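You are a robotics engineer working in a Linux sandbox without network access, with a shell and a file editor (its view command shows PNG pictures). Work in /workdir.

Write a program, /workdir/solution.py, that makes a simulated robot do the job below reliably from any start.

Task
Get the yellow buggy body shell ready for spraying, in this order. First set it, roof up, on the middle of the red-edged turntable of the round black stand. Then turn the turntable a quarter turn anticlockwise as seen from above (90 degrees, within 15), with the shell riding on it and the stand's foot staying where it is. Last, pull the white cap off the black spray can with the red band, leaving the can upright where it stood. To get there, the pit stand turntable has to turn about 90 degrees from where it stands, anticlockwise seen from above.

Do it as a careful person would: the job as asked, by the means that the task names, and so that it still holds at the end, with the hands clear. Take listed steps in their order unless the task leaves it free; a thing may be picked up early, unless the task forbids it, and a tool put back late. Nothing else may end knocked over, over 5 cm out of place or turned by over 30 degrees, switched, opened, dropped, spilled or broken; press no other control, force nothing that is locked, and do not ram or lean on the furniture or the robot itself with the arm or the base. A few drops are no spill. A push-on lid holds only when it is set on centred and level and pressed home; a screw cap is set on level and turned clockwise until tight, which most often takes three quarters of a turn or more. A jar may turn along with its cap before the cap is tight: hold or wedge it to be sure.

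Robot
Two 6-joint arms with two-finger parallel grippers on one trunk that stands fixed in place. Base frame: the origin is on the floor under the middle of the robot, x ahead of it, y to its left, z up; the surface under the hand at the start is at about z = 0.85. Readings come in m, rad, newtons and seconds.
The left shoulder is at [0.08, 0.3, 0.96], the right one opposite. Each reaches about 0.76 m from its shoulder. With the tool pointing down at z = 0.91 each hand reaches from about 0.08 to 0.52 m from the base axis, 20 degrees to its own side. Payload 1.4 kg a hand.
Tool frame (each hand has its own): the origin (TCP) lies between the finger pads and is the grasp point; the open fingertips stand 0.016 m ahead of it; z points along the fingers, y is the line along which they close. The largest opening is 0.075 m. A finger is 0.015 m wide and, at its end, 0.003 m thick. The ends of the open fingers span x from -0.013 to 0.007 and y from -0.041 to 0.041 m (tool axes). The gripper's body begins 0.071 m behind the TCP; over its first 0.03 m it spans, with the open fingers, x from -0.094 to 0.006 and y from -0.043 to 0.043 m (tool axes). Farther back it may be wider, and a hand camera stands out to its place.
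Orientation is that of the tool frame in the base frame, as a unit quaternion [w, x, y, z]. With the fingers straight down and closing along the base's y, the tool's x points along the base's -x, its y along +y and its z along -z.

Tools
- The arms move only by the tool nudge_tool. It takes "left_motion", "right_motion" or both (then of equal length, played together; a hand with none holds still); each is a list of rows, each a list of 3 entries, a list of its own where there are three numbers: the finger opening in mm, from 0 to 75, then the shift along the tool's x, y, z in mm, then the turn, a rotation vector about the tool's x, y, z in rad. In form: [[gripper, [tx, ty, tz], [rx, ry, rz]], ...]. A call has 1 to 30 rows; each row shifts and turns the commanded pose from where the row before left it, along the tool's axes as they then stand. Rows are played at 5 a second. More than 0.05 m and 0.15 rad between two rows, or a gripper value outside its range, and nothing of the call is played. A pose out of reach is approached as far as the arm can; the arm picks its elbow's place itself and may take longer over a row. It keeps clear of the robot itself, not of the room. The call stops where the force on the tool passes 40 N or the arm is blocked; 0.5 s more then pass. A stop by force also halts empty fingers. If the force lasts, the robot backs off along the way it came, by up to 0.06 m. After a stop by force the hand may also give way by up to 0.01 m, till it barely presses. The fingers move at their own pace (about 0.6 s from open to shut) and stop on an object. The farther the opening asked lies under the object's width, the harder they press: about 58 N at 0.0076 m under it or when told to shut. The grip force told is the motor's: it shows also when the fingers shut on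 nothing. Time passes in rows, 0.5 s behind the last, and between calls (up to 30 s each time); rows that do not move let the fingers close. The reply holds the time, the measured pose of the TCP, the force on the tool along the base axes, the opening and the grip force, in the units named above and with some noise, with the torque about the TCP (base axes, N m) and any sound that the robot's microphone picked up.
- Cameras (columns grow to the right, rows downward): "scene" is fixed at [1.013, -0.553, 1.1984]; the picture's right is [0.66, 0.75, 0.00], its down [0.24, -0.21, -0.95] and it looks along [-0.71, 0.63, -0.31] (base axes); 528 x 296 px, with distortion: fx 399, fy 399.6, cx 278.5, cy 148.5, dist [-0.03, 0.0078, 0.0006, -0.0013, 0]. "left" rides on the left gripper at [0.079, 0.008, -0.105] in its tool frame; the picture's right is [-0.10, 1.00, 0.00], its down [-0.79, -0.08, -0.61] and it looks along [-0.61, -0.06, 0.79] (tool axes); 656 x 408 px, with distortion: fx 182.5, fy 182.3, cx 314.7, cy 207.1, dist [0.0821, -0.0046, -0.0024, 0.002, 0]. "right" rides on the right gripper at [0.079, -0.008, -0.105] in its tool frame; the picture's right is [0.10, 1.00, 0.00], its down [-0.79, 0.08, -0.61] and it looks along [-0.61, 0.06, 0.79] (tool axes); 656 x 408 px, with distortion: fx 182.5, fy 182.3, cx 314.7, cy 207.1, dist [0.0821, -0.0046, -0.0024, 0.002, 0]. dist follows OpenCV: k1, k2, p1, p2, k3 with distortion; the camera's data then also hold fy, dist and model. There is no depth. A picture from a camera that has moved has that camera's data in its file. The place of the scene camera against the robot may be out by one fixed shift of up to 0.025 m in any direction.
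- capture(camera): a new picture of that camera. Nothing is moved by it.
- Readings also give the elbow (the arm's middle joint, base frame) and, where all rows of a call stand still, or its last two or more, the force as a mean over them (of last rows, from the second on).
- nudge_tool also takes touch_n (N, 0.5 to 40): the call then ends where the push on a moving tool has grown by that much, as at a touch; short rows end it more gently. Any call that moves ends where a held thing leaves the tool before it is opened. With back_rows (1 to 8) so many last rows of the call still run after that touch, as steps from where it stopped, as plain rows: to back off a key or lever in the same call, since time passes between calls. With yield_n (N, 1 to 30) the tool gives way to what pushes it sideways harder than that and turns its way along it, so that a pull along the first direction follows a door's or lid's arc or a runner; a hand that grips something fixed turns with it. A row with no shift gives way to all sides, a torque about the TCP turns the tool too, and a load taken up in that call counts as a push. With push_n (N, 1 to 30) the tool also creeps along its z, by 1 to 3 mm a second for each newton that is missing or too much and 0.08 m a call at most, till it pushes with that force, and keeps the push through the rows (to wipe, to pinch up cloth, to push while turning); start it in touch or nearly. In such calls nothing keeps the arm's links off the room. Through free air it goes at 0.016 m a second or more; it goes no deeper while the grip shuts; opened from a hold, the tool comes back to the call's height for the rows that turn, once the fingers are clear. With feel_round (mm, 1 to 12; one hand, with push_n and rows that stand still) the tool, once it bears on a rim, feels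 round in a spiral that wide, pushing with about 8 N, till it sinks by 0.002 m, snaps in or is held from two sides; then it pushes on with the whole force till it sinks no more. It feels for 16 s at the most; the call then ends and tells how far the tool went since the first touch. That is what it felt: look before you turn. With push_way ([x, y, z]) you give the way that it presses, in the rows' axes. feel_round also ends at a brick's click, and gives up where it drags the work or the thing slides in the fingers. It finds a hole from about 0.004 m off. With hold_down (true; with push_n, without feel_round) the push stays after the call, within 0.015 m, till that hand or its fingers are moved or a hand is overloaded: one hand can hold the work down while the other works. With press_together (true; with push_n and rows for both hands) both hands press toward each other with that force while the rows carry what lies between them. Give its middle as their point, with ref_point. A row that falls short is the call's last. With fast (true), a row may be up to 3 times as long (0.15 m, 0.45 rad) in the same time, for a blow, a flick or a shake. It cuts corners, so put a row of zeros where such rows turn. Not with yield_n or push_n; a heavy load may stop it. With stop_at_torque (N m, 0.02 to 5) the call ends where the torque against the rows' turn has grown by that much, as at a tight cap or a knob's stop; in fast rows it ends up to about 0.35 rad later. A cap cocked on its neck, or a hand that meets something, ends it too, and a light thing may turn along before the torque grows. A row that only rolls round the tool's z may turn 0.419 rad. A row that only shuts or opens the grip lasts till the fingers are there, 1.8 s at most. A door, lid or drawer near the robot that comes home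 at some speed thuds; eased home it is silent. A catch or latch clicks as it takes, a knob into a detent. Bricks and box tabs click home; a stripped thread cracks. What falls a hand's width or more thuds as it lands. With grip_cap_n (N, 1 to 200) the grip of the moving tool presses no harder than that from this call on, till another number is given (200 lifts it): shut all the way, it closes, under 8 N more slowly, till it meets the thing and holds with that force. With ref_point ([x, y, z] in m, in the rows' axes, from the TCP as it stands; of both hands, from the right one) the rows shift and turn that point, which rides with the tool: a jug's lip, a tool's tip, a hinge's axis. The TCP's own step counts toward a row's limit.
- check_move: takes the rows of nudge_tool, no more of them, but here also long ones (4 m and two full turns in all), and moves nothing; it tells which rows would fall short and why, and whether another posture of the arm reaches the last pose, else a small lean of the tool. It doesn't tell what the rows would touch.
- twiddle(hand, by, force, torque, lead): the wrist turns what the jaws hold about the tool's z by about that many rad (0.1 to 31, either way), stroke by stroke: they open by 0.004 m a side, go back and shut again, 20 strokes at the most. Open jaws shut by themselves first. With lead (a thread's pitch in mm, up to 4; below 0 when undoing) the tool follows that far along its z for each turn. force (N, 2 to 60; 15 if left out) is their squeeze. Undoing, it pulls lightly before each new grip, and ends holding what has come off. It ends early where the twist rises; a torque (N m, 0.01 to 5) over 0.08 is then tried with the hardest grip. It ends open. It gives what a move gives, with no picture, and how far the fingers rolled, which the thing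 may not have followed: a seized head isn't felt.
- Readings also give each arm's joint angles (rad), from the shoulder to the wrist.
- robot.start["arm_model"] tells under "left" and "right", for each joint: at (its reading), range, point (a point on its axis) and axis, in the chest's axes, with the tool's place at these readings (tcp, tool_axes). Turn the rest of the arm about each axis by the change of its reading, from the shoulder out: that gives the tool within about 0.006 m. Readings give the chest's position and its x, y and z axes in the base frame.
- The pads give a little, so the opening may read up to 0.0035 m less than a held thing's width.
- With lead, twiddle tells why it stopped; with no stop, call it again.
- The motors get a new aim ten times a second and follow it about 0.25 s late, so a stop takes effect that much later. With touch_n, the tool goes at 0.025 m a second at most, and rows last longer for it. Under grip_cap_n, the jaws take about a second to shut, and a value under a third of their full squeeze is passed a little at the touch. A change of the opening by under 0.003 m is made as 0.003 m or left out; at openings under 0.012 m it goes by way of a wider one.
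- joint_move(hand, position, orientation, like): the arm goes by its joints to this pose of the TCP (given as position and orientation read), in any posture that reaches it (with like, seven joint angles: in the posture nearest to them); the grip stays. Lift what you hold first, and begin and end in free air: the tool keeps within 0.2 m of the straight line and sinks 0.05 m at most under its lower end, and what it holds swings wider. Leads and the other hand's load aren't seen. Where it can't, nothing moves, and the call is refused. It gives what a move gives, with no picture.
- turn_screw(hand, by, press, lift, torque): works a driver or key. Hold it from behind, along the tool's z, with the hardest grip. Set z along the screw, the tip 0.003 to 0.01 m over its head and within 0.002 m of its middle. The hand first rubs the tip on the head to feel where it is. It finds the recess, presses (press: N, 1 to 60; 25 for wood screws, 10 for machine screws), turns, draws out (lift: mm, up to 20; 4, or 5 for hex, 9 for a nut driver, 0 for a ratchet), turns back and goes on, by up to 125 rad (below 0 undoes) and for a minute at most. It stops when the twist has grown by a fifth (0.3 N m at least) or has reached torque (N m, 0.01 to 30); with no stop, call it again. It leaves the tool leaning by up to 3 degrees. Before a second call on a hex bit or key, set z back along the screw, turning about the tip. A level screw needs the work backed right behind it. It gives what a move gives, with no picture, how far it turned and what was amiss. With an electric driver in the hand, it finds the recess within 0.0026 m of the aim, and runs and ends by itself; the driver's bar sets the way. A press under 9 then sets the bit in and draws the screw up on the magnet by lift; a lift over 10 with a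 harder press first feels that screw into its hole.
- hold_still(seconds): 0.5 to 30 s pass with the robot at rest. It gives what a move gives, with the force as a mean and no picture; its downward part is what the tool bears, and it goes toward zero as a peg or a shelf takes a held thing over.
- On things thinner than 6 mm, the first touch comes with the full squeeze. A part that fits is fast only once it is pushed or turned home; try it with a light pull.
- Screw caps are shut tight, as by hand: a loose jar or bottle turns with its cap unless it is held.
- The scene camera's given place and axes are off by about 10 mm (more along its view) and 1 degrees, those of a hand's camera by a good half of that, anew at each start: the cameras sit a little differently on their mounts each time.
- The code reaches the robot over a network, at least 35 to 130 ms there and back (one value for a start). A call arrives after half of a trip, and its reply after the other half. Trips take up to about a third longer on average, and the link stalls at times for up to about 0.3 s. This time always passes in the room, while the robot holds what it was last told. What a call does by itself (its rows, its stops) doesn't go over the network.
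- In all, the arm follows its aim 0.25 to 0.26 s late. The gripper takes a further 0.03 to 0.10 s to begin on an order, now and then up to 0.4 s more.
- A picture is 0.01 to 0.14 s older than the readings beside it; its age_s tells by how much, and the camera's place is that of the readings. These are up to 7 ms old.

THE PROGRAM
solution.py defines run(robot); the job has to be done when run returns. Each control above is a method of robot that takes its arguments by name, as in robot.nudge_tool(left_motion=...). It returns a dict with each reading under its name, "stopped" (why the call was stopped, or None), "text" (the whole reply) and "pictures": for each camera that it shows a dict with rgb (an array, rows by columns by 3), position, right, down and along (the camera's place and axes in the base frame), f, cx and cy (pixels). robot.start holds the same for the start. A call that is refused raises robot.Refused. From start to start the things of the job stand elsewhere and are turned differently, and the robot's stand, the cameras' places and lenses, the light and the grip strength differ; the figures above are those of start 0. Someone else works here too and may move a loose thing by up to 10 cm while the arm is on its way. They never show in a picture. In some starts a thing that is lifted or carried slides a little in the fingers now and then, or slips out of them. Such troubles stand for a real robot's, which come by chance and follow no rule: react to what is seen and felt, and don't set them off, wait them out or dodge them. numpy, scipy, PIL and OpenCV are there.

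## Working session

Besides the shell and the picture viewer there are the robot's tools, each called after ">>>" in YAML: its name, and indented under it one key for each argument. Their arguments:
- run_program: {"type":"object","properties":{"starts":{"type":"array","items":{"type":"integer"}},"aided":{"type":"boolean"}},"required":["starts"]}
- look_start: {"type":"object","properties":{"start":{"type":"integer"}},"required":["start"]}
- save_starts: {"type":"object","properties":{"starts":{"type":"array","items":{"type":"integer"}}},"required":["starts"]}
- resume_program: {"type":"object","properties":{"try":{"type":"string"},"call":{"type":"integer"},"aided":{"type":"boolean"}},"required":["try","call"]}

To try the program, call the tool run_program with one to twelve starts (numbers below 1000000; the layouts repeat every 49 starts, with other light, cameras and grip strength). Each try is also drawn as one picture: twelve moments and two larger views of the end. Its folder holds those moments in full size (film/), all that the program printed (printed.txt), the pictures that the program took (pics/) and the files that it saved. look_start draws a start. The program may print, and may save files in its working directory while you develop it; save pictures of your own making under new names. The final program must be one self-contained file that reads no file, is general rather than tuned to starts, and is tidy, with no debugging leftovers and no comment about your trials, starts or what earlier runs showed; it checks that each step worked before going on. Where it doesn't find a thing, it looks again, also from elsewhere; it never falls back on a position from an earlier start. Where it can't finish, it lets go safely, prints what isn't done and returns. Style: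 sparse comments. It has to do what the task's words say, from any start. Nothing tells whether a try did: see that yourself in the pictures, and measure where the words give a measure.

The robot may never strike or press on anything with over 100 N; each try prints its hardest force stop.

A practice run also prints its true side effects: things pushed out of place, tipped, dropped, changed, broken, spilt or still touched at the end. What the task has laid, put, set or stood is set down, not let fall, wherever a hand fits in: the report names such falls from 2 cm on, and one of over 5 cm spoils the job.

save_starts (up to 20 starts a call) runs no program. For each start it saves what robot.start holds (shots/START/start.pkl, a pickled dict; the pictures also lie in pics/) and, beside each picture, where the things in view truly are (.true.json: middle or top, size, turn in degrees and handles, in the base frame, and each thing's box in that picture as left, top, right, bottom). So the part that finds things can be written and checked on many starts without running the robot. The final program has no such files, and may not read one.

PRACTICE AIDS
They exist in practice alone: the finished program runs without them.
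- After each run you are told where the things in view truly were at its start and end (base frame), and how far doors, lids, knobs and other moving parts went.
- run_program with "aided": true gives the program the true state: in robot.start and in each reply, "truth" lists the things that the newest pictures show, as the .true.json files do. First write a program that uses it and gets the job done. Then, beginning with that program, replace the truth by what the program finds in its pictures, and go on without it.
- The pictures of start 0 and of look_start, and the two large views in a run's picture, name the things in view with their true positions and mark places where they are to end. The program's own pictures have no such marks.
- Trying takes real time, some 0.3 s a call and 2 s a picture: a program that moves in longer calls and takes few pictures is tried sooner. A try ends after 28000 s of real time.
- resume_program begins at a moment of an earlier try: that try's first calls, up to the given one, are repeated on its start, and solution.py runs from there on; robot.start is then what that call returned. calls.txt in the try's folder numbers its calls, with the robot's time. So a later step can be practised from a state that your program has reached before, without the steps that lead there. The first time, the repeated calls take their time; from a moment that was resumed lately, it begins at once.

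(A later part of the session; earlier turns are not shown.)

```bash
cd /workdir && cat dev/job.py
```

```text
COAST, CABIN_WIDTH = np.radians(4), 0.044
SHELL_GRIP, DRAG_GRIP, CAN_GRIP, CAP_GRIP, CAN_WEIGHT = 14, 9, 40, 25, 3.0
LOOKOUTS = [(0.3, 0.25), (0.42, 0.0), (0.42, 0.55), (0.3, -0.3), (0.47, 0.85)]


class Job:
    def __init__(self, robot):
        latest = dict(robot.start)
        self.robot, self.bench = robot, Bench()
        self.left, self.right = Arm(robot, "left", latest), Arm(robot, "right", latest)
        self.left.other, self.right.other = self.right, self.left
        self.things = self.bench.things
        self.agreeing = [self.right]
        self.loads = {}
        self.unturned = self.seat = self.can_home = None
        self.cap_off = False

    # Moving and looking

    def check(self, stopped):
        if stopped:
            raise Failed(f"a move was stopped: {stopped}")

    def travel(self, arm, goal):
        load = self.loads.get(arm.side)
        for _ in range(3):
            self.check(arm.go(*route(self.bench, arm, goal, load and load[:2]), step=0.03, turn=0.12))
            if apart(arm.command, arm.reading())[0] > 0.025:
                arm.command = arm.reading()
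            if apart(arm.pose(), goal)[0] < 0.03:
                return
        raise Failed(f"the {arm.side} hand does not get to its place")

    def arrive(self, arm, T, **options):
        if arm.settle(T, **options) > 0.01:
            raise Failed(f"the {arm.side} hand does not get to its place")

    def lookout(self, arm, reach, inward):
        """A pose above everything on the bench, from which the hand's camera looks over it."""
        heading = inward * -np.sign(arm.kin.base[1])
        return aim(arm.kin.base * [1, 1, 0] + reach * rotz(heading)[:, 0] + UP * (TABLE + 0.26), 0.65, heading)

    def park(self, arm):
        self.travel(arm, self.lookout(arm, 0.27, -0.2))

    def look(self, arm, calibrate=False):
        sight = arm.look(calibrate)
        self.bench.note(sight, keep=arm in self.agreeing)
        say('look', arm.side, 'lev', sight.levelled, f'area {arm.dbg[0]:.3f}', arm.dbg[1], 'miss', (arm.dbg_miss * [1000, 57.3, 57.3, 57.3]).round(1), 'dq', np.degrees(np.delete(arm.offsets, 2)).round(1), (arm.shift * 1000).round(1))
        return sight

    def on_stand(self):
        return "shell" in self.things and self.things["shell"][2, 3] > TABLE + PAD_Z - 0.005 and not self.leans()

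    def leans(self):
        return self.things["shell"][2, 2] < 0.999

    def spot(self, sight, name):
        """Finds a thing in a picture and notes its pose."""
        T = {"shell": self.spot_shell, "stand": self.spot_stand, "can": partial(find_can, capped=not self.cap_off)}[name](sight)
        dbg_spot(self, name, T)
        if T is not None:
            self.things[name] = T if name == "shell" else lying([*T[:2, 3], yaw(T)], TABLE)
            self.bench.eyes[name] = sight.pose[:3, 3]
        return T is not None

    def spot_shell(self, sight):
        """The shell on the mat, on the turntable or leaning on it, whichever fits the picture best."""
        best, known, P = (0, None), self.things.get("shell"), self.things.get("stand")
        for z, likely in zip([TABLE + PAD_Z, TABLE][::1 if self.on_stand() else -1], (0.1, 0)):
            if best[0] < 1.55 and (z == TABLE or P is not None):
                score, S = find_shell(sight, z)
                if S is not None and (z == TABLE or across(S, P) < 0.13) and score + likely > best[0]:
                    best = (score + likely, lying([*S[:2, 3], yaw(S)], z))
        if best[0] < 1.55 and P is not None:
            score, S = find_leaning_shell(sight, P)
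            say('  leaning', round(score, 2), round(best[0], 2))
            if S is not None and score > best[0] + 0.1:
                return S
        if best[1] is None and known is not None:
            return self.follow_shell(sight, 0.45)
        return best[1]

    def follow_shell(self, sight, least):
        """The shell's pose if the picture shows it about where it is thought to be, or else None."""
        S = self.things["shell"]
        F, share = track_shell(sight, S, sigma=LOOSE_FIT) if self.leans() else track_shell(sight, S)
        say('follow share', round(share, 2), 'shift', (1000 * (inv(S) @ F)[:3, 3]).round(1), np.degrees(yaw(inv(S) @ F)).round(1))
        if share < least or across(F, S) > 0.015 or abs(yaw(inv(S) @ F)) > 0.15:
            return None
        return F if self.leans() else lying([*F[:2, 3], yaw(F)], S[2, 3])

    def spot_stand(self, sight):
        P, S = self.things.get("stand"), self.things.get("shell")
        F = self.follow_stand(sight) if P is not None and S is not None and across(S, P) < 0.13 else None
        if F is None:
            F = find_stand(sight)
        # The turntable looks the same after half a turn.
        return F if F is None or P is None or np.cos(yaw(F) - yaw(P)) > 0 else F @ frame(rotz(np.pi))

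    def follow_stand(self, sight):
        """The stand's pose from what the shell leaves bare of it."""
        S, P, riding = self.things["shell"], self.things["stand"], self.on_stand()
        turn = yaw(S) - self.seat if riding and self.seat is not None else yaw(P)
        sight = copy(sight)
        sight.cover(HULL + WING, S)
        guesses = [lying([*T[:2, 3], turn], TABLE) for T in [P] + [S @ frame(p=[-BALANCE, 0, 0])] * int(riding)]
        F, counts = max((fit_stand(sight, T, (8, 6, 4, 3)) for T in guesses), key=lambda fit: fit[1][:, 0].sum())
        if counts[1, 0] < 6 and not riding:
            return None
        P = lying([*F[:2, 3], turn], TABLE) if counts[1, 0] >= 6 else guesses[0]
        F, match, area = fit_plate(sight, P)
        more = yaw(inv(P) @ F)
        say('counts', counts.tolist(), 'dyaw', np.degrees(more).round(1), 'match', round(match, 2), round(area))
        if match > 0.75 and area > 40:
            P = P @ frame(rotz(more if abs(more) > 0.1 else more / 2))
        self.seat = yaw(S) - yaw(P) if riding else None
        return P

    def search(self, name):
        """Looks over the bench from one high place after another until the thing is seen."""
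        for place, arm in product(LOOKOUTS, [self.right, self.left][::-1 if name == "can" else 1]):
            self.travel(arm, self.lookout(arm, *place))
            found = self.spot(self.look(arm, calibrate=True), name)
            if place != LOOKOUTS[0]:
                self.park(arm)
            if found:
                return
        raise Failed(f"the {name} was not found")

    def locate(self, arm, name, heading=None, tilt=0.7, beside=(), busy=(), **coming):
        """Measures a thing from near by, with those beside it in view; gives the picture that did it."""
        tried = []
        for _ in range(8):
            if name not in self.things or len(tried) == 3:
                self.search(name)
                tried = []
            before = self.things[name]
            views = vantages(self.bench.changed(**coming), arm, (name, *beside), heading, tilt, busy)
            views = views or vantages(self.bench, arm, [name], heading, tilt, busy)
            views = [V for V in views if all(apart(V, U)[0] > 0.07 for U in tried)]
            if not views:
                break
            self.travel(arm, views[0])
            sight = self.look(arm, calibrate=True)
            if not self.spot(sight, name) or not sight.levelled:
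                tried.append(views[0])
            elif across(before, self.things[name]) < 0.04 and sight.shows(sight.project(outline(name, self.things[name])[:, :3])).mean() > 0.9:
                return sight
        raise Failed(f"the {name} could not be measured")

    def align_left(self, name, *args, **options):
        """Measures a thing with the left hand, and makes that hand's places agree with the right one's there."""
        arm, T = self.left, self.things[name]
        sight = self.locate(arm, name, *args, **options)
        shift = (T - self.things[name])[:3, 3]
        if np.linalg.norm(shift) > 0.04:
            raise Failed(f"the {name} is no longer where it was seen")
        arm.shift += shift
        sight.pose, self.things[name], self.agreeing = shifted(sight.pose, shift), T, [self.right, arm]
        self.bench.note(sight)

    def look_round(self, arm, name, plan):
        """Gives the first plan that comes up while the hand looks at the mat round a thing from one side after another."""
        found, outward = plan(), arm.outward(self.things[name][:3, 3])
        for side in (0, -0.7, 0.7):
            if found is None:
                for V in vantages(self.bench, arm, [name], outward + side, 0.3)[:1]:
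                    self.travel(arm, raised(V, 0.04) if arm.room(raised(V, 0.04)) > 0.05 else V)
                    self.look(arm)
                    found = plan()
        return found

    def rise(self, arm):
        """Lifts the hand from its start. Where the bench reaches behind it, the can may stand there, so it swings outward first."""
        side, shoulder, T = np.sign(arm.kin.base[1]), frame(p=arm.kin.base), raised(arm.pose(), 0.03)
        self.bench.note(arm.first_sight, keep=False)
        path = [T]
        if T[0, 3] - MAT_X[arm.first_sight.bare.any(1)].min(initial=1) > 0.08 and not self.bench.doubt:
            swung = [shoulder @ frame(rotz(side * a)) @ inv(shoulder) @ T for a in np.arange(0.05, 0.21 - side * arm.outward(T[:3, 3]), 0.025)]
            path = [U for U in swung if self.bench.gap(arm.balls(U, OPEN)) > 0.02] or path
        self.check(arm.go(*path, step=0.015))
        self.check(arm.go(*leg(arm, path[-1], self.lookout(arm, 0.25, -side * arm.outward(path[-1][:3, 3]))), step=0.03, turn=0.12))

    def survey(self):
        for arm in (self.left, self.right):
            if arm.pose()[2, 3] < TABLE + 0.2:
                self.rise(arm)
        for arm, names in ((self.left, ["can"]), (self.right, ["can", "stand", "shell"])):
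            self.travel(arm, self.lookout(arm, *LOOKOUTS[0]))
            sight = self.look(arm, calibrate=True)
            for name in names:
                self.spot(sight, name)
        self.park(self.left)
        for name in names:
            if name not in self.things:
                self.search(name)

    # The shell

    def can_is_near(self):
        return across(self.things["can"], self.things["stand"]) < 0.21

    def measure_stand(self):
        near = self.can_is_near()
        sight = self.locate(self.right, "stand", beside=["can"] * int(near))
        if not self.spot(sight, "can") and near:
            self.locate(self.right, "can", tilt=0.9)
        if self.unturned is None or across(self.unturned, self.things["stand"]) > 0.02:
            self.unturned = self.things["stand"]

    def measure_load(self, arm):
        """Measures the shell and, if it lies on the turntable, the stand in what the shell leaves bare of it."""
        sight = self.locate(arm, "shell", beside=["stand"] * int(self.on_stand()))
        if not self.on_stand():
            return False
        self.spot(sight, "stand")
        self.spot(sight, "can")
        say('OFFSET', (1000 * (inv(self.things["shell"]) @ self.things["stand"])[:2, 3]).round(1))
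        dbg_offset(self)
        return True

    def off_middle(self):
        return across(self.things["shell"] @ frame(p=[-0.007, 0, 0]), self.things["stand"])

    def set_shell(self):
        bench, right, left = self.bench, self.right, self.left
        for _ in range(7):
            expected = self.on_stand()
            if not expected:
                self.measure_stand()
            if self.measure_load(right) and self.off_middle() < 0.011:
                return
            if expected and not self.on_stand():
                continue
            plan = plan_shell(bench, right, left)
            if plan is None:
                dbg_dump(self)
                free = self.look_round(right, "shell", lambda: plan_shell(bench.changed(can=None), right, left))
                if free is None:
                    break
                plan = free if free[1] else plan_shell(bench, right, left)
                if plan is None:
                    H, D = free[0]
                    self.clear_can(D, QUARTER, right.balls(D @ H, OPEN))
                    continue
            carry, drag = plan
            say('plan', carry and (np.degrees([tilt_of(carry[0]), yaw(carry[1])]).round()), drag and 'drag')
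            if carry:
                self.carry_shell(*carry)
            else:
                self.drag_shell(drag)
        raise Failed("the shell could not be set on the middle of the turntable")

    def pinch_shell(self, G, force, deeper):
        """Comes down on the cabin and shuts the hand."""
        arm, S = self.right, self.things["shell"]
        over = lambda G, height: shifted(G, height * S[:3, 2])
        self.travel(arm, over(G, HOVER))
        F = self.follow_shell(self.look(arm), 0.4)
        dbg_spot(self, 'shell', F)
        if F is None:
            raise Failed("the shell is no longer where it was seen")
        self.things["shell"], self.seat, G = F, None, F @ inv(S) @ G
        arm.settle(over(G, HOVER * 0.8), within=0.002, tries=2)
        self.check(arm.push_on(over(G, 0.006), step=0.008))
        self.arrive(arm, G)
        # The cabin narrows toward its roof, where the fingers slide off.
        for depth in (deeper, deeper + 0.005):
            if depth > deeper:
                arm.fingers(70)
            arm.settle(over(G, -depth), within=0.001, tries=2)
            width = arm.fingers(0, rest=6, grip_cap_n=force)
            st(arm, f'pinched dz {1000 * (arm.pose() - G)[2, 3]:.1f}')
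            if width > CABIN_WIDTH - 0.003:
                break
        if not 0.03 < width < 0.06:
            raise Failed("the fingers missed the cabin")
        H = inv(self.things["shell"]) @ arm.pose()
        askew = np.clip(wrap(2 * heading_of(H)) / 2, -ALIGNING, ALIGNING)
        self.things["shell"] = self.things["shell"] @ lying([*H[:2, 3], askew], 0) @ frame(p=[-H[0, 3], 0, 0])
        self.loads["right"] = ("shell", inv(arm.pose()) @ self.things["shell"], None)

    def release_shell(self):
        arm = self.right
        S = arm.pose() @ self.loads.pop("right")[1]
        self.things["shell"] = lying([*S[:2, 3], yaw(S)], TABLE + PAD_Z * (S[2, 3] > TABLE + PAD_Z / 2))
        arm.fingers(75)
        self.check(arm.push_on(arm.reaching(raised(arm.pose(), HOVER)), step=0.01))

    def drag_shell(self, path):
        arm = self.right
        self.pinch_shell(path[0], DRAG_GRIP, 0.008)
        rise = min(arm.pose()[2, 3] - path[0][2, 3], 0)
        stopped = arm.push_on(*(raised(T, rise - 0.002) for T in path), step=0.008, turn=0.05)
        if not stopped:
            arm.settle(raised(path[-1], rise), within=0.003, tries=2)
        st(arm, 'dragged')
        self.release_shell()

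    def carry_shell(self, H, D):
        arm, G = self.right, self.things["shell"] @ H
        name, other = ("shell", "stand") if self.on_stand() else ("stand", "shell")
        busy = [arm.balls(raised(T, up), OPEN) for T, up in product((G, D @ H), (0, 0.07))]
< truncated lines 305-352 >
... = ("shell", held, home)
        return D @ inv(held)

    # The turntable

    def turn_left(self):
        return QUARTER - wrap(yaw(self.things["stand"]) - yaw(self.unturned))

    def turn_plate(self):
        bench, right, left = self.bench, self.right, self.left
        for _ in range(6):
            rest = self.turn_left()
            say('REST', np.degrees(rest).round(1))
            if np.radians(-11) < rest < np.radians(8):
                return
            angle = rest - np.sign(rest) * COAST
            plan = lambda arm: plan_push(bench, arm, self.things["stand"], self.things["shell"], angle)
            free = bench.things_gap(sweep(self.things["shell"], self.things["stand"], angle), shell=None, stand=None) > 0.001
            (cost, path), (other_cost, _) = plan(right), plan(left)
            say('costs', cost, other_cost, free)
            if not free or min(cost, other_cost) == np.inf:
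                dbg_dump(self)
                self.clear_can(self.things["shell"], angle)
            elif cost < other_cost + 12:
                self.push_plate(right, path)
            else:
                self.park(right)
                self.align_left("shell", beside=["stand"])
                self.push_plate(left, plan(left)[1])
                self.park(left)
            if not self.measure_load(right):
                raise Failed("the shell came off the turntable")
        if abs(self.turn_left()) > np.radians(12):
            raise Failed(f"the turntable is {np.degrees(self.turn_left()):.0f} degrees short of its quarter turn")

    def push_plate(self, arm, path):
        if path is None:
            raise Failed(f"the {arm.side} hand finds no way to turn the turntable")
        say('push', arm.side, np.degrees([tilt_of(path[0])] + [heading_of(T) for T in path]).round())
        self.travel(arm, raised(path[0], HOVER + 0.01) if arm.room(raised(path[0], HOVER + 0.01)) > 0 else raised(path[0], HOVER))
        self.look(arm)
        arm.fingers(0, grip_cap_n=200)
        arm.settle(raised(path[0], 0.03), within=0.002, tries=2)
        self.check(arm.push_on(raised(path[0], 0.004), step=0.008))
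        arm.settle(path[0], tries=2)
        for T in path[1:-1]:
            self.check(arm.push_on(T, step=0.004, turn=0.06))
            arm.settle(T, tries=1)
            dbg_push(self, arm, T)
        S, P = self.things["shell"], self.things["stand"]
        turn = frame(rotz(wrap(np.arctan2(*(path[-2] - P)[1::-1, 3]) - np.arctan2(*(path[1] - P)[1::-1, 3]))))
        self.things["shell"], self.things["stand"] = P @ turn @ inv(P) @ S, P @ turn
        self.check(arm.push_on(path[-1], step=0.005))
        arm.settle(path[-1], within=0.003, tries=1)
        self.check(arm.push_on(raised(path[-1], HOVER), step=0.01))
        self.travel(arm, raised(backed(path[-1], 0.07), 0.05))
        arm.fingers(75)

    # The can

    def face_can(self, arm, H):
        """Brings the open hand before the can, to where it sees it between its fingers; gives the hold's pose."""
        C = self.things["can"]
        self.travel(arm, backed(C @ H, STANDOFF))
        for _ in range(3):
            arm.settle(backed(C @ H, STANDOFF), within=0.002, tries=2)
            F = track_can(self.look(arm), C, not self.cap_off)
            if F is None or across(F, self.things["can"]) > 0.025:
                raise Failed("the can is no longer where it was seen")
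            before, C = C, frame(p=apply(F, UP * H[2, 3]) * [1, 1, 0] + UP * TABLE)
            dbg_spot(self, 'can', C)
            say('track', (1000 * (C - before)[:2, 3]).round(1), 'lean', np.degrees(F[:2, 2]).round(1))
            if across(C, before) < 0.004:
                break
        return C @ H

    def take(self, arm, G, force):
        arm.settle(backed(G, 0.05), within=0.002, tries=2)
        for distance in (0.03, 0.012, 0):
            self.check(arm.push_on(backed(G, distance), step=0.006))
        self.arrive(arm, G, tries=2)
        width = arm.fingers(0, rest=4, grip_cap_n=force)
        st(arm, 'took')
        if not 0.058 < width < 0.071:
            raise Failed("the fingers missed the can")

    def take_can(self, H):
        arm = self.left
        G = self.face_can(arm, H)
        self.take(arm, G, CAN_GRIP)
        arm.shift[:2] += (self.things["can"] @ H - G)[:2, 3]
        self.loads["left"] = ("can", inv(arm.pose()) @ self.things["can"], None)

    def move_can(self, M):
        """Lifts the held can a little and stands it at M."""
        arm, G = self.left, self.left.pose()
        goal = shifted(G, (M - self.things["can"])[:3, 3])
        self.check(arm.send([arm.kin.bearing(arm.as_read(raised(G, 0.012)), UP * CAN_WEIGHT)], step=0.006))
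        arm.settle(raised(G, 0.012), within=0.003, tries=3)
        st(arm, 'can up')
        dbg_can(self)
        self.check(arm.push_on(raised(goal, 0.012), step=0.006))
        arm.settle(raised(goal, 0.008), within=0.002, tries=2)
        st(arm, 'can over')
        dbg_can(self)
        self.things["can"] = M
        self.check(arm.go(goal, step=0.004))
        arm.settle(raised(goal, -0.001), tries=2)
        st(arm, 'can down')
        dbg_can(self)

    def withdraw(self, arm):
        """Opens the hand and draws it straight back from the can."""
        self.loads.pop(arm.side, None)
        G = arm.pose()
        arm.fingers(75)
        # The fingers are only a little wider than the can, and the soft joints stray as they change their way.
        for distance in (0.003, 0.007, 0.012, 0.018, 0.025, 0.035, 0.05, STANDOFF):
            self.check(arm.push_on(backed(G, distance), step=0.008))
            say('  back', distance, (1000 * (inv(G) @ arm.pose())[:3, 3]).round(1))
        dbg_can(self)

    def locate_can_left(self):
        self.align_left("can", self.left.outward(self.things["can"][:3, 3]) - 0.9, 0.9)

    def shift_can(self, *wishes):
        """Stands the can at the nearest free place that meets a wish, the first one if it can be met."""
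        bench, arm, C = self.bench, self.left, self.things["can"]
        self.park(self.right)
        self.locate_can_left()
        places = lambda: (M for meets in wishes for M in can_shifts(bench, C) if meets(M) and can_holds(bench, arm, C, M))
        M = self.look_round(arm, "can", lambda: next(places(), None))
        if M is None:
            dbg_dump(self)
            raise Failed("the can is in the way or out of reach, and there is no other place for it")
        say('SHIFT', (M - C)[:2, 3])
        self.carry_can(M)
        self.park(arm)
        self.locate(self.right, "can", tilt=0.9)

    def carry_can(self, M):
        arm, C = self.left, self.things["can"]
        holds = can_holds(self.bench, arm, C, M)
        if not holds:
            raise Failed("the left hand cannot take the can")
        self.take_can(min(holds, key=lambda t: abs(wrap(heading_of(t[1]) - arm.outward(C[:3, 3]) + 0.6)) - 20 * t[0] + 0.5 * self.bench.whim())[1])
        if self.can_home is None:
            self.can_home = C
        self.move_can(M)
        self.withdraw(arm)

    def clear_can(self, D, angle, *more):
        """Stands the can out of the way of the shell at D, as it turns by this angle, and of the hand that turns it."""
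        bench = self.bench
        needed = turning_room(bench.changed(can=None), self.right, self.left, D, angle)
        gap = lambda M: bench.things_gap(np.vstack([needed, *more]), can=M, shell=None, stand=None)
        if needed is None or gap(self.things["can"]) > 0.015:
            raise Failed("the hands find no way to turn the turntable")
        self.locate(self.right, "can", tilt=0.9)
        self.shift_can(lambda M: gap(M) > 0.025, lambda M: gap(M) > 0.016)

    def pull_cap(self):
        bench, left, right = self.bench, self.left, self.right
        if self.cap_off:
            return
        self.locate(right, "can", right.outward(self.things["can"][:3, 3]) + 0.3, 0.9)
        plan = lambda C, *steepest: plan_uncap(bench, left, right, C, self.things["can"] if self.can_home is None else self.can_home, *steepest)
        if plan(self.things["can"]) is None:
            self.shift_can(lambda M: plan(M, 1.3), lambda M: plan(M, 1.4), plan)
        holds = plan(self.things["can"])
        if holds is None:
            dbg_dump(self)
            raise Failed("the hands cannot both reach the can")
        self.locate_can_left()
        say('holds', np.degrees([heading_of(holds[0]), heading_of(holds[1]), tilt_of(holds[1])]).round())
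        H = self.face_can(right, holds[1])
        self.take_can(holds[0])
        self.take(right, H, CAP_GRIP)
        H = right.pose()
        self.pop_cap()
        self.loads["right"] = ("cap", inv(H) @ frame(p=[*H[:2, 3], TABLE + CAP_Z[0]]), None)
        self.check(right.go(raised(H, 0.05), backed(raised(H, 0.05), STANDOFF), step=0.012))
        st(right, 'cap up')
        self.put_cap()
        self.park(right)
        if self.can_home is not None:
            self.move_can(self.can_home)
        self.withdraw(left)

    def pop_cap(self):
        """The left hand bears the can down while the right one pulls the cap and rocks it."""
        left, right = self.left, self.right
        L, R, rest = left.reading(), right.reading(), left.command
        axis = rotz(heading_of(R))[:, 0]
        stopped = None
        for rock in (0, 0.08, -0.08, 0.14, -0.14, 0.2, -0.2, 0.27, -0.27):
            # A command that leads the hand by much more than 0.05 m at a light load counts as a blocked arm.
            if stopped or not rock:
                press = left.bearing(L, -13 * UP, 0.05 if stopped else 0.085)
                stopped = left.send([press], step=0.01, turn=0.04, rest=2)
                st(left, 'press')
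            B = right.bearing(R, 5 * UP, 0.048)
            stopped = stopped or right.send([frame(rot(axis * rock) @ B[:3, :3], B[:3, 3])], step=0.01, turn=0.04, rest=2)
            st(right, f'pull {rock} {"pop" in right.latest["text"]}')
            self.cap_off = bool(right.reading()[2, 3] - R[2, 3] > 0.015 + left.reading()[2, 3] - L[2, 3] and right.opening() > 0.05)
            if self.cap_off or right.opening() < 0.05:
                break
        if not self.cap_off:
            right.send([R], step=0.01)
        left.send([rest], step=0.01)
        dbg_can(self)
        if not self.cap_off:
            raise Failed("the cap did not come off")

    def put_cap(self):
        """Sets the cap down rim first; where the hand has to lean less than it did, the cap swings level in a light grip."""
        arm = self.right
        H = inv(self.loads["right"][1])
        C, G = self.things["can"], self.left.pose()
        places = [C] if self.can_home is None else spaced(C, self.can_home, 0.03, 1) + [C]
        busy = [self.left.balls(backed(shifted(G, (M - C)[:3, 3]), d), OPEN) for M in places for d in (0, STANDOFF)]
        T = plan_cap_place(self.bench, arm, H[2, 3], np.vstack(busy + [outline("can", M) for M in places]))
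        ahead = rotz(heading_of(T))[:, 0]
        rim = T[:3, 3] + CAN_RADIUS * ahead - UP * H[2, 3]
        arc = [frame(T[:3, :3], rim + rot(a * np.cross(UP, ahead)) @ (T[:3, 3] - rim)) for a in np.linspace(tilt_of(H) - tilt_of(T), 0, 4)]
        self.travel(arm, raised(arc[0], 0.035))
        self.look(arm)
        dbg_can(self)
        arm.settle(raised(arc[0], 0.015), within=0.003, tries=2)
        self.check(arm.push_on(raised(arc[0], 0.002), step=0.005))
        arm.fingers(0, grip_cap_n=4)
        arm.push_on(*arc[1:], step=0.003)
        arm.settle(raised(T, -0.002), tries=2)
        st(arm, 'cap down')
        dbg_can(self)
        self.loads.pop("right")
        self.things["cap"] = raised(frame(p=T[:3, 3]), -H[2, 3])
        arm.fingers(75)
        self.check(arm.push_on(raised(arm.pose(), 0.06), step=0.01))
        dbg_can(self)

    def restore_can(self):
        """Sees that the can stands upright where it stood, and stands it there if it does not."""
        for _ in range(3):
            self.park(self.left)
            self.locate(self.right, "can", tilt=0.9)
            if self.can_home is None or across(self.things["can"], self.can_home) < 0.02:
                return
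            self.park(self.right)
            self.locate_can_left()
            self.carry_can(self.can_home)
        raise Failed("the can is not back at its place")

    # The whole

    def review(self):
        if not self.measure_load(self.right) or self.off_middle() > 0.02 or abs(self.turn_left()) > np.radians(14):
            self.set_shell()
            self.turn_plate()

    def let_go(self):
        """Sets down what the hands hold and draws them back."""
        for arm in (self.right, self.left):
            name, held, home = self.loads.get(arm.side, (None,) * 3)
            holding = name is not None and arm.fingers(0, rest=4) > 0.025
            if name == "cap" and holding:
                self.put_cap()
            elif name == "shell":
                if holding and home is not None:
                    self.travel(arm, raised(home, 0.025))
                    arm.settle(raised(home, 0.007), tries=3)
                    arm.settle(home, tries=2)
                self.release_shell()
            elif name == "can":
                C = arm.pose() @ held
                self.things["can"] = frame(p=[*C[:2, 3], TABLE])
                if holding:
                    arm.go(raised(arm.pose(), TABLE - C[2, 3]), step=0.004)
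                self.withdraw(arm)
            elif "can" in self.things and across(arm.pose(), self.things["can"]) < 0.05:
                self.withdraw(arm)
            else:
                self.loads.pop(arm.side, None)
                arm.fingers(75)

    def attempt(self, step, tries=4):
        for failures in range(tries):
            self.bench.doubt = min(failures, 1)
            try:
                return step()
            except Failed as trouble:
                say('TROUBLE', trouble)
                print('TROUBLE', trouble)
                dbg_dump(self)
                self.let_go()
                if failures == tries - 1:
                    raise


def run(robot):
    job = Job(robot)
    steps = [("the bench is not surveyed", job.survey), ("the shell is not set on the turntable", job.set_shell),
             ("the turntable is not turned", job.turn_plate), ("the cap is not off the can", job.pull_cap),
             ("the can is not seen upright at its place", job.restore_can), ("the shell is not seen in place at the end", job.review)]
    try:
        while steps:
            say('=====', steps[0][0], job.right.latest['time_s'])
            job.attempt(steps[0][1])
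            steps.pop(0)
    except (Failed, robot.Refused) as trouble:
        print(f"Not finished ({trouble}): " + "; ".join(text for text, _ in steps))
    for arm in (job.left, job.right):
        try:
            job.park(arm)
        except (Failed, robot.Refused) as trouble:
            print(f"The {arm.side} hand is not drawn back: {trouble}")
```

```bash
cd /workdir && sed -n 300,358p dev/job.py; cat dev/lg.sh
```

```text
    def carry_shell(self, H, D):
        arm, G = self.right, self.things["shell"] @ H
        name, other = ("shell", "stand") if self.on_stand() else ("stand", "shell")
        busy = [arm.balls(raised(T, up), OPEN) for T, up in product((G, D @ H), (0, 0.07))]
        self.align_left(name, heading_of(D @ H) - QUARTER, beside=[other], busy=busy, shell=raised(D, 0.015))
        self.pinch_shell(G, SHELL_GRIP, 0.002)
        G, held = arm.pose(), self.loads["right"][1]
        self.loads["right"] = ("shell", held, G)
        top = raised(G, TABLE + PAD_Z + 0.025 - apply(self.things["shell"], SHELL_RIM)[:, 2].min())
        inward = -rotz(arm.outward(G[:3, 3]))[:, 0]
        top = next((T for T in (shifted(top, d * inward) for d in (0, 0.015, 0.03, 0.05)) if arm.room(T) > 0.02), raised(G, HOVER))
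        self.check(arm.push_on(raised(G, 0.02), top, step=0.012))
        self.travel(arm, arm.reaching(raised(D @ inv(held), 0.025)))
        self.look(arm)
        G = self.line_up(D)
        if arm.settle(arm.reaching(raised(G, 0.007)), within=0.001) > 0.005:
            self.park(self.left)
            self.arrive(arm, arm.reaching(raised(G, 0.007)))
        say('above', (1000 * (arm.pose() - G)[:3, 3]).round(1))
        G = arm.reaching(raised(G, -0.002))
        self.check(arm.push_on(G, step=0.003))
        self.arrive(arm, G, within=0.002, tries=1)
        say('down2', (1000 * (arm.pose() - G)[:3, 3]).round(1))
        self.release_shell()
        self.park(self.left)

    def line_up(self, D):
        """Brings the held shell over its place D while the left hand watches from the side; gives the pose that sets it down."""
        arm, P = self.right, self.things["stand"]
        _, held, home = self.loads["right"]
        for _ in range(3):
            arm.settle(arm.reaching(raised(D @ inv(held), 0.015)), tries=2)
            sight, S = self.look(self.left), arm.pose() @ held
            sight.cover(hand_parts(arm.opening()), arm.pose())
            F, share = track_shell(sight, S, sigma=(0.01, 0.01, 0.003, 0.05, 0.05, 0.05))
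            sight.cover(HULL + WING, F)
            Q, counts = fit_stand(sight, P)
            dbg_watch(self, S, F, Q, share, counts)
            if arm.opening() < 0.025 or share < 0.35:
                raise Failed("the shell is not seen in the hand")
            if counts[:, 0].sum() < max(10, 0.4 * counts[:, 1].sum()):
                raise Failed("the stand is no longer where it was seen")
            # A place across the line of sight is surer than one along it. Glare can mislead the fit, so the tail's end has to agree.
            axes = rotz(np.arctan2(*(S - sight.pose)[1::-1, 3]))
            miss = (F - S - Q + P)[:3, 3] @ axes
            miss[1] = np.median([0, miss[1], miss[1] + tail_offset(sight, F, axes[:, 1])])
            say('  miss', (miss * 1000).round(1))
            miss *= abs(miss) > [0.016, 0.004, np.inf]
            if not miss.any():
                break
            held = held @ frame(p=axes @ miss @ D[:3, :3])
            self.loads["right"] = ("shell", held, home)
        return D @ inv(held)

    # The turntable

    def turn_left(self):
        return QUARTER - wrap(yaw(self.things["stand"]) - yaw(self.unturned))
#!/bin/bash
# short view of logs
for d in /workdir/runs/$1*; do echo "== $(basename $d)"; grep -E "${2:-TROUBLE|watch|^plan|OFFSET|REST|SHIFT|dragged|^pull|Trace|Error}" $d/log.txt | cut -c1-${3:-170}; done
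```

```bash
cd /workdir && cat dev/arm.py
```

```text
class Failed(Exception):
    pass


def read_pose(reply, side):
    w, x, y, z = reply[side + "_orientation"]
    return frame(Rotation.from_quat([x, y, z, w]).as_matrix(), reply[side + "_position"])


def between(A, B, u):
    return frame(A[:3, :3] @ rot(u * rotvec(A[:3, :3].T @ B[:3, :3])), A[:3, 3] + u * (B[:3, 3] - A[:3, 3]))


def apart(A, B):
    return np.linalg.norm(A[:3, 3] - B[:3, 3]), np.linalg.norm(rotvec(A[:3, :3].T @ B[:3, :3]))


def spaced(A, B, step, turn):
    d, a = apart(A, B)
    n = max(1, int(np.ceil(max(d / step, a / turn) - 1e-6)))
    return [between(A, B, i / n) for i in range(1, n + 1)]


def aim(p, tilt, heading):
    """Tool pose at p, leaning outward from straight down by tilt toward heading."""
    s, c = np.sin(tilt), np.cos(tilt)
    return frame(rotz(heading) @ np.array([[-c, 0, s], [0, 1, 0], [-s, 0, -c]]), p)


def tilt_of(T):
    return np.arccos(-T[2, 2])


def heading_of(T):
    return np.arctan2(-T[0, 1], T[1, 1])


def backed(T, distance):
    return shifted(T, -distance * T[:3, 2])


def raised(T, height):
    return shifted(T, height * UP)


# How far the joints' readings and the arm's height may be out; and the height and turn that the mat shows.
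READING_SPREAD = np.r_[np.radians([0.8, 0.6, 0.01, 0.3, 2.0, 1.5, 3.4]), 0.002]
LEVEL_SPREAD = np.r_[0.0016, np.radians([0.3, 0.3, 0.3])]


class Arm:
    """One arm. Its poses are true ones: the readings, put right by what its camera has seen of the mat."""

    def __init__(self, robot, side, latest):
        self.robot, self.side, self.latest, self.other = robot, side, latest, None
        start = robot.start
        self.kin = Kinematics(start["arm_model"][side], frame(np.array(start["chest axes"]).T, start["chest position"]))
        self.command = self.reading()
        self.grip = min(75.0, 1000 * self.opening() + 1)
        self.offsets, self.shift = np.zeros(7), np.zeros(3)
        self.clues, self.spread = [], np.diag(READING_SPREAD ** 2)
        self.lens = View(start["pictures"][side])
        self.given_mount = inv(self.reading()) @ self.lens.pose
        self.shots, self.fell_short = [], False
        self.dbg_miss = np.zeros(4)
        self.first_sight = self.sight(self.lens)

    def reading(self):
        return read_pose(self.latest, self.side)

    def opening(self):
        return self.latest[self.side + "_opening"]

    def force(self):
        return np.array(self.latest[self.side + "_force"])

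    def pose(self):
        return shifted(self.kin.turned(self.reading(), self.offsets), self.shift)

    def as_read(self, T):
        return self.kin.turned(shifted(T, -self.shift), -self.offsets)

    def joints(self, T):
        return self.kin.solve(shifted(T, -self.shift))[0]

    def room(self, T):
        return self.kin.solve(shifted(T, -self.shift), self.offsets)[1]

    def reaching(self, T, most=0.15):
        """The pose T, leaning outward by as much more as it takes to reach it."""
        leaning = (T @ frame(rot([0, -a, 0])) for a in np.arange(0, most + 0.001, 0.015))
        return next((U for U in leaning if self.room(U) > 0.1), T)

    def outward(self, p):
        return np.arctan2(*(p - self.kin.base)[1::-1])

    def balls(self, T, opening):
        return np.vstack([hand_balls(T, opening), arm_balls(self.kin.links(self.joints(T))[0] + self.shift)])

    def hidden(self, opening):
        return cv2.dilate(paint(self.lens, hand_parts(opening), self.mount), np.ones((7, 7)))

    def sight(self, view, calibrate=True):
        if calibrate and len(self.shots) < 6:
            self.shots.append((view, self.opening()))
            self.mount = fit_mount(self.shots, self.given_mount)[0]
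        camera, area = level(view, self.pose() @ self.mount)
        agrees = area > 0.006 and self.learn(camera, min(area / 0.02, 1))
        pose = self.pose() @ self.mount
        if agrees and area > 0.011:
            pose = frame(camera[:3, :3], [*pose[:2, 3], camera[2, 3]])
        self.dbg = (area, agrees)
        return Sight(view, pose, self.hidden(self.opening()), agrees and area > 0.011)

    def learn(self, camera, weight):
        """Fits the errors of the readings to this camera pose and to earlier ones; tells whether it agrees with them."""
        def miss(x):
            C = raised(self.kin.turned(self.reading(), x[:7]), x[7]) @ self.mount
            return weight * np.r_[camera[2, 3] - C[2, 3], rotvec(camera[:3, :3] @ C[:3, :3].T)] / LEVEL_SPREAD

        x, before = np.r_[self.offsets, self.shift[2]], self.pose()
        J = np.column_stack([(miss(x) - miss(x + 1e-5 * e)) / 1e-5 for e in np.eye(8)])
        self.dbg_miss = miss(x) / weight * LEVEL_SPREAD
        surprise = miss(x) @ np.linalg.solve(J @ self.spread @ J.T + np.eye(4), miss(x))
        self.clues = self.clues[-14:] + [np.column_stack([J, miss(x) + J @ x])]
        clues = np.array(self.clues)
        for k in range(4):
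            misfit = ((clues @ np.r_[x, -1]) ** 2).sum(1)
            misfit[-1] = misfit[-1] if k else surprise
            trust = 1 / (1 + misfit / 40) ** 2
            N = np.einsum("n,nai,naj->ij", trust * np.r_[np.ones(len(clues) - 1), 3], clues, clues)
            self.spread = np.linalg.inv(N[:8, :8] + np.diag(READING_SPREAD ** -2))
            x = self.spread @ N[:8, 8]
        self.offsets, self.shift[2] = x[:7], x[7]
        self.shift[:2] += (before - self.pose())[:2, 3]
        return trust[-1] > 0.4

    def look(self, calibrate=False):
        return self.sight(View(self.robot.capture(camera=self.side)["pictures"][self.side]), calibrate)

    def send(self, commands, step=0.02, turn=0.08, rest=0, **options):
        """Moves the commanded pose through these poses; gives the reason if the arm was stopped."""
        poses = [self.command]
        for T in commands:
            poses += spaced(poses[-1], T, step, turn)
        steps = [inv(A) @ B for A, B in zip(poses, poses[1:])] + [np.eye(4)] * rest
        rows = [[float(self.grip), (1000 * D[:3, 3]).tolist(), rotvec(D[:3, :3]).tolist()] for D in steps]
        self.command = poses[-1]
        for i in range(0, len(rows), 30):
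            self.latest.update(self.robot.nudge_tool(**{self.side + "_motion": rows[i:i + 30]}, **options))
            # A row that falls short ends the call, and the command stays where the arm could get to.
            short = re.search(r"out of reach.*?\(row (\d+):.*?short by ([\d.]+) m", self.latest["text"])
            self.fell_short = bool(short)
            if short:
                A, B = (poses[min(i + int(short[1]) - k, len(poses) - 1)] for k in (0, 1))
                self.command = between(A, B, min(float(short[2]) / max(apart(A, B)[0], 1e-4), 1))
            if self.latest["stopped"]:
                self.command, self.other.command = self.reading(), self.other.reading()
            if short or self.latest["stopped"]:
                break
        return self.latest["stopped"]

    def go(self, *path, **options):
        return self.send([self.as_read(T) for T in path], **options)

    def push_on(self, *path, **options):
        """Like go, but keeps the lead that the command has over the hand, as soft joints need."""
        R = self.reading()
        lead_p, lead_R = self.command[:3, 3] - R[:3, 3], self.command[:3, :3] @ R[:3, :3].T
        lead_p *= 0.025 / max(np.linalg.norm(lead_p), 0.025)
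        return self.send([frame(lead_R @ G[:3, :3], G[:3, 3] + lead_p) for G in map(self.as_read, path)], **options)

    def settle(self, T, within=0.0015, tries=4):
        for _ in range(tries):
            d, a = apart(self.pose(), T)
            if d < within and a < 0.02 or self.push_on(T, step=0.008) or self.fell_short:
                break
        return apart(self.pose(), T)[0]

    def bearing(self, R, force, lead):
        """The command that exerts this force at the read pose R, or as much of it as this lead gives."""
        return self.kin.bearing(R, force * min(1, lead / apart(R, self.kin.bearing(R, force))[0]))

    def fingers(self, width, rest=2, **options):
        self.grip = width
        self.send([], rest=rest, **options)
        return self.opening()
```

```bash
cd /workdir && cut -c1-260 runs/042_start1055/calls.txt | head -60; grep -n "TROUBLE\|pinched\|lifted\|plan " runs/042_start1055/log.txt | cut -c1-240
```

```text
1 1.8 s nudge_tool
2 4.1 s nudge_tool
3 5.4 s nudge_tool
4 7.8 s nudge_tool
5 9.6 s nudge_tool
6 9.7 s capture
7 12.1 s nudge_tool
8 12.1 s capture
9 17.1 s nudge_tool
10 19.9 s nudge_tool
11 20.0 s capture
12 24.5 s nudge_tool
13 24.5 s capture
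14 32.4 s nudge_tool
15 32.5 s capture
16 37.2 s nudge_tool
17 37.2 s capture
18 38.8 s nudge_tool
19 39.6 s nudge_tool
20 40.8 s nudge_tool
21 41.7 s nudge_tool
22 42.5 s nudge_tool
23 43.2 s nudge_tool
24 46.6 s nudge_tool
25 48.6 s nudge_tool
26 52.2 s nudge_tool
27 53.5 s nudge_tool
28 54.9 s nudge_tool
29 56.5 s nudge_tool
30 57.4 s nudge_tool
31 61.3 s nudge_tool
32 61.4 s capture
33 71.7 s nudge_tool
34 71.8 s capture
35 79.2 s nudge_tool
36 79.2 s capture
37 83.2 s nudge_tool
38 83.2 s capture
39 87.0 s nudge_tool
40 87.1 s capture
41 94.5 s nudge_tool
42 94.5 s capture
43 99.1 s nudge_tool
44 99.2 s capture
45 100.6 s nudge_tool
46 101.4 s nudge_tool
47 102.7 s nudge_tool
48 103.7 s nudge_tool
49 104.5 s nudge_tool
50 105.2 s nudge_tool
51 108.6 s nudge_tool
52 110.5 s nudge_tool
53 115.4 s nudge_tool
54 116.8 s nudge_tool
55 118.1 s nudge_tool
56 119.5 s nudge_tool
57 120.4 s nudge_tool
58 122.6 s nudge_tool
59 122.7 s capture
60 133.4 s nudge_tool
14:plan [  53. -131.] None
20:pinched dz -3.2 right t 46.6 p [ 0.5628 -0.3156  0.8893] lead [ 0.3  0.3 -2.3] F [1.3 0.3 1.3] op 0.0455 
22:TROUBLE a move was stopped: stopped in row 10 (right hand): the held thing left the tool; the commanded pose is now the measured one
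37:plan [  49. -130.] None
43:pinched dz -4.1 right t 108.6 p [ 0.5652 -0.2752  0.8884] lead [-0.3 -0.  -3.1] F [-3.1  0.3  0. ] op 0.0447 
45:TROUBLE a move was stopped: stopped in row 16 (right hand): the held thing left the tool; the commanded pose is now the measured one
86:plan [  56. -129.] None
92:TROUBLE the shell is no longer where it was seen
100:plan [  53. -128.] None
106:TROUBLE the shell is no longer where it was seen
```

```bash
cd /workdir && ls runs/042_start1055 runs/042_start1055/film; sed -n 14,60p runs/042_start1055/log.txt | cut -c1-250; echo; grep -n "TROUBLE\|pinched\|plan " runs/042_start1019/log.txt | cut -c1-240; cat dev/dbg.py
```

```text
runs/042_start1055:
calls.txt
dump_1.pkl
dump_2.pkl
dump_3.pkl
dump_4.pkl
film
film.png
log.txt
pics
printed.txt
sights.pkl
solution.py

runs/042_start1055/film:
00_0s.png
01_17s.png
02_32s.png
03_52s.png
04_79s.png
05_94s.png
06_115s.png
07_133s.png
08_166s.png
09_214s.png
10_250s.png
11_288s.png
plan [  53. -131.] None
#4 look left lev True area 0.032 True miss [-6.9  0.3  0.1  1.1] dq [-0.4  0.5  0.1 -1.6  1.6  1.1] [-9.9 -6.6 -1.3]
  spot stand [ 0.6208 -0.098   0.8501] 0.1 
#5 look right lev True area 0.032 True miss [4.6 0.1 0.5 0.3] dq [-0.6  0.1  0.1  2.4 -1.2  0.5] [ 8.2  1.2 -0.3]
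follow share 0.85 shift [3.3 0.7 2.7] 0.0
  spot shell [ 0.5578 -0.3047  0.85  ] 113.8 
pinched dz -3.2 right t 46.6 p [ 0.5628 -0.3156  0.8893] lead [ 0.3  0.3 -2.3] F [1.3 0.3 1.3] op 0.0455 
   SEND right 52.2 lead [0. 0. 0.] 0.0 | stopped in row 10 (right hand): the held thing left the tool; the commanded pose is now the measured one
TROUBLE a move was stopped: stopped in row 10 (right hand): the held thing left the tool; the commanded pose is now the measured one
DUMP 1
#6 look right lev True area 0.056 True miss [-2.4 -0.5 -0.2 -0.2] dq [-0.7  0.4  0.1  1.9 -1.   0.5] [ 6.1  2.5 -0.4]
  leaning 1.55 0
follow share 0.13 shift [8.7 2.6 0.6] -2.3
  spot shell MISS
#7 look right lev True area 0.047 True miss [-0.3 -0.2  0.2 -0. ] dq [-0.8  0.3  0.1  2.1 -1.   0.4] [ 6.7  3.2 -0.5]
  spot shell [ 0.5582 -0.2685  0.85  ] 143.8 
#8 look right lev True area 0.045 True miss [ 1.1 -0.3  0.4  0.1] dq [-0.9  0.5  0.   2.2 -1.1  0.3] [6.5 3.4 0.2]
  spot shell [ 0.558  -0.2703  0.85  ] 143.8 
#9 look right lev True area 0.055 True miss [-0.4 -0.2  0.  -0.3] dq [-0.8  0.5  0.1  2.1 -0.9  0.5] [ 6.4  3.3 -0.1]
  spot stand [ 0.6198 -0.0984  0.8504] -0.5 
  spot can [0.6376 0.1042 0.8511] -0.0 
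#10 look right lev True area 0.068 True miss [ 0.3 -0.3 -0.2 -0.1] dq [-0.9  0.4  0.1  2.1 -0.9  0.4] [ 6.3  3.7 -0.1]
  spot shell [ 0.5586 -0.2695  0.85  ] 144.1 
plan [  49. -130.] None
#11 look left lev True area 0.031 True miss [-2.8  0.1 -0.1  0. ] dq [-0.4  0.8  0.1 -1.9  1.6  1. ] [-11.9  -4.7  -1.3]
  spot stand [ 0.6188 -0.099   0.8498] 0.1 
#12 look right lev True area 0.042 True miss [ 1.6  0.4 -0.1  0.1] dq [-0.8  0.3  0.1  2.2 -1.   0.5] [ 6.6  2.8 -0.4]
follow share 0.85 shift [3.6 0.2 2. ] -0.5
  spot shell [ 0.5556 -0.2676  0.85  ] 143.6 
pinched dz -4.1 right t 108.6 p [ 0.5652 -0.2752  0.8884] lead [-0.3 -0.  -3.1] F [-3.1  0.3  0. ] op 0.0447 
   SEND right 115.4 lead [0. 0. 0.] 0.0 | stopped in row 16 (right hand): the held thing left the tool; the commanded pose is now the measured one
TROUBLE a move was stopped: stopped in row 16 (right hand): the held thing left the tool; the commanded pose is now the measured one
DUMP 2
#13 look right lev True area 0.034 True miss [-2.  -0.1  0.8 -0.1] dq [-0.5  0.5  0.1  2.1 -0.8  0.8] [6.6 0.7 0.1]
  leaning 1.55 0
follow share 0.0 shift [-6.  -0.1  0. ] 0.1
  spot shell MISS
#14 look right lev True area 0.053 True miss [-0.4 -0.2  0.2  0.2] dq [-0.7  0.4  0.1  2.2 -0.9  0.5] [ 6.8  1.9 -0.3]
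  leaning 1.55 0
follow share 0.0 shift [-5.8  0.2 -0. ] -0.1
  spot shell MISS
#15 look right lev True area 0.045 True miss [ 4.3 -0.5  0.6  0.2] dq [-0.4  0.5 -0.   2.2 -0.7  0.7] [6.5 0.8 0.7]
  leaning 1.55 0
follow share 0.01 shift [ 6.5  0.1 -0. ] -0.0
  spot shell MISS
#16 look right lev True area 0.048 True miss [3.9 0.4 0.8 0.5] dq [-0.6  0.8 -0.1  2.1 -1.   0.6] [5.3 0.7 1.9]
  leaning 1.55 0

20:plan [  43. -130.] None
26:pinched dz -2.4 right t 68.0 p [ 0.411  -0.3725  0.8901] lead [-1.1  1.4 -1.8] F [-0.1  0.1  0.5] op 0.0452 
28:TROUBLE a move was stopped: stopped in row 6 (right hand): the held thing left the tool; the commanded pose is now the measured one
39:plan [  49. -129.] None
45:pinched dz -3.1 right t 115.1 p [ 0.4012 -0.3739  0.8894] lead [-1.1 -0.7 -2.8] F [0.3 0.3 0.9] op 0.0446 
import pickle, time
np.set_printoptions(precision=4, suppress=True, linewidth=200)
_LOG = open('log.txt', 'w')
_SIGHTS, _TRUTH, PUSHLOG, _LAST = [], {}, False, [None]
def say(*a):
    print(*a, file=_LOG); _LOG.flush()
def st(A, tag=''):
    say(tag, A.side, 't', A.latest['time_s'], 'p', A.pose()[:3, 3], 'lead', ((A.command[:3, 3] - A.reading()[:3, 3]) * 1000).round(1), 'F', A.force(), 'op', A.opening(), A.latest['stopped'] or '')
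def _note_truth(r):
    for a in r.get('truth', []): _TRUTH[a['name']] = a
def _look(self, calibrate=False):
    r = self.robot.capture(camera=self.side); _note_truth(r)
    s = self.sight(View(r['pictures'][self.side]), calibrate)
    import re
    _SIGHTS.append(dict(side=self.side, pose=s.pose, levelled=s.levelled, mount=self.mount, opening=self.opening(), reading=self.reading(), truth=dict(_TRUTH), t=self.latest['time_s']))
    pickle.dump(_SIGHTS, open('sights.pkl', 'wb')); _LOG.write(f'#{len(_SIGHTS) - 1} ')
    _LAST[0] = s
    return s
Arm.look = _look
def _tr(name):
    if name == 'shell' and 'buggy body shell' in _TRUTH:
        t = _TRUTH['buggy body shell']; return np.array(t['centre']), t['yaw'] - 90, t['tilt']
    if name == 'stand' and 'pit stand turntable' in _TRUTH:
        t = _TRUTH['pit stand turntable']; return np.array(t['centre']), t['now'], 0
    if name == 'can' and 'red spray paint can' in _TRUTH:
        t = _TRUTH['red spray paint can']; return np.array(t['centre']), 0, t['tilt']
def dbg_spot(job, name, T):
    t = _tr(name)
    if T is None: say('  spot', name, 'MISS')
    else: say('  spot', name, T[:3, 3].round(4), round(np.degrees(yaw(T)), 1), '' if t is None else f'| err {(1000 * (T[:2, 3] - t[0][:2])).round(1)} {np.degrees(wrap(yaw(T) - np.radians(t[1]))):.1f} tilt {t[2]}')
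def _aided(job): return 'truth' in job.robot.start
def dbg_watch(job, S, F, Q, share, counts):
    P = job.things['stand']; D = inv(S) @ shifted(F, (P - Q)[:3, 3] * [1, 1, 0]); t, u = _tr('shell'), _tr('stand')
    true = '' if t is None else f'| true {(1000 * (apply(inv(S), t[0] + (P[:3, 3] - u[0]) * [1, 1, 0]) - [0, 0, .022])).round(1)} tilt {t[2]} yaw {np.degrees(wrap(np.radians(t[1]) - yaw(S))):.1f}'
    say('  watch op', job.right.opening(), 'share', round(share, 2), counts.tolist(), 'stand', (1000 * (Q - P)[:2, 3]).round(1), 'miss', (1000 * D[:3, 3]).round(1), np.degrees(rotvec(D[:3, :3])).round(1), true)
def dbg_offset(job):
    a, b = _tr('shell'), _tr('stand')
    if a and b: say('TRUE OFFSET', (1000 * rotz(-np.radians(a[1])) @ (b[0] - a[0]))[:2].round(1), 'rel', round((a[1] - b[1]) % 180), 'tilt', a[2])
def dbg_push(job, arm, T):
    say('  push err', (1000 * (arm.pose() - T)[:3, 3]).round(1), 'F', arm.force(), 'finger at', np.degrees(np.arctan2(*(T - job.things['stand'])[1::-1, 3])).round(1))
    if _aided(job) and PUSHLOG: _note_truth(job.robot.capture(camera='scene')); say('      plate', _tr('stand')[:2])
def dbg_can(job):
    if _aided(job):
        _note_truth(job.robot.capture(camera='scene'))
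        say('  truth', [(_TRUTH[n]['centre'], _TRUTH[n]['tilt']) for n in ('red spray paint can', 'lid') if n in _TRUTH])
_DUMPS = [0]
def dbg_dump(job):
    _DUMPS[0] += 1; say('DUMP', _DUMPS[0])
    z = {a.side: {k: a.__dict__[k] for k in ('offsets', 'shift', 'clues', 'spread', 'mount', 'command')} for a in (job.left, job.right)}
    z.update(bench={k: job.bench.__dict__[k] for k in ('things', 'eyes', 'bare', 'left_end')}, latest={k: v for k, v in job.left.latest.items() if k != 'pictures'}, can_home=job.can_home)
    pickle.dump(z, open(f'dump_{_DUMPS[0]}.pkl', 'wb'))
_send = Arm.send
SENDLOG = False
def _logged_send(self, commands, *a, **k):
    r = _send(self, commands, *a, **k)
    notes = [l for l in self.latest['text'].split('\n') if not l.startswith(('time_s', 'left_', 'right_', 'chest', 'left joints', 'right joints', 'stops so far'))]
    lag = apart(self.command, self.reading())
    if notes or SENDLOG or lag[0] > 0.04: say('   SEND', self.side, self.latest['time_s'], 'lead', ((self.command - self.reading())[:3, 3] * 1000).round(1), round(lag[1], 3), '|', ' / '.join(notes)[:300])
    return r
Arm.send = _logged_send
```

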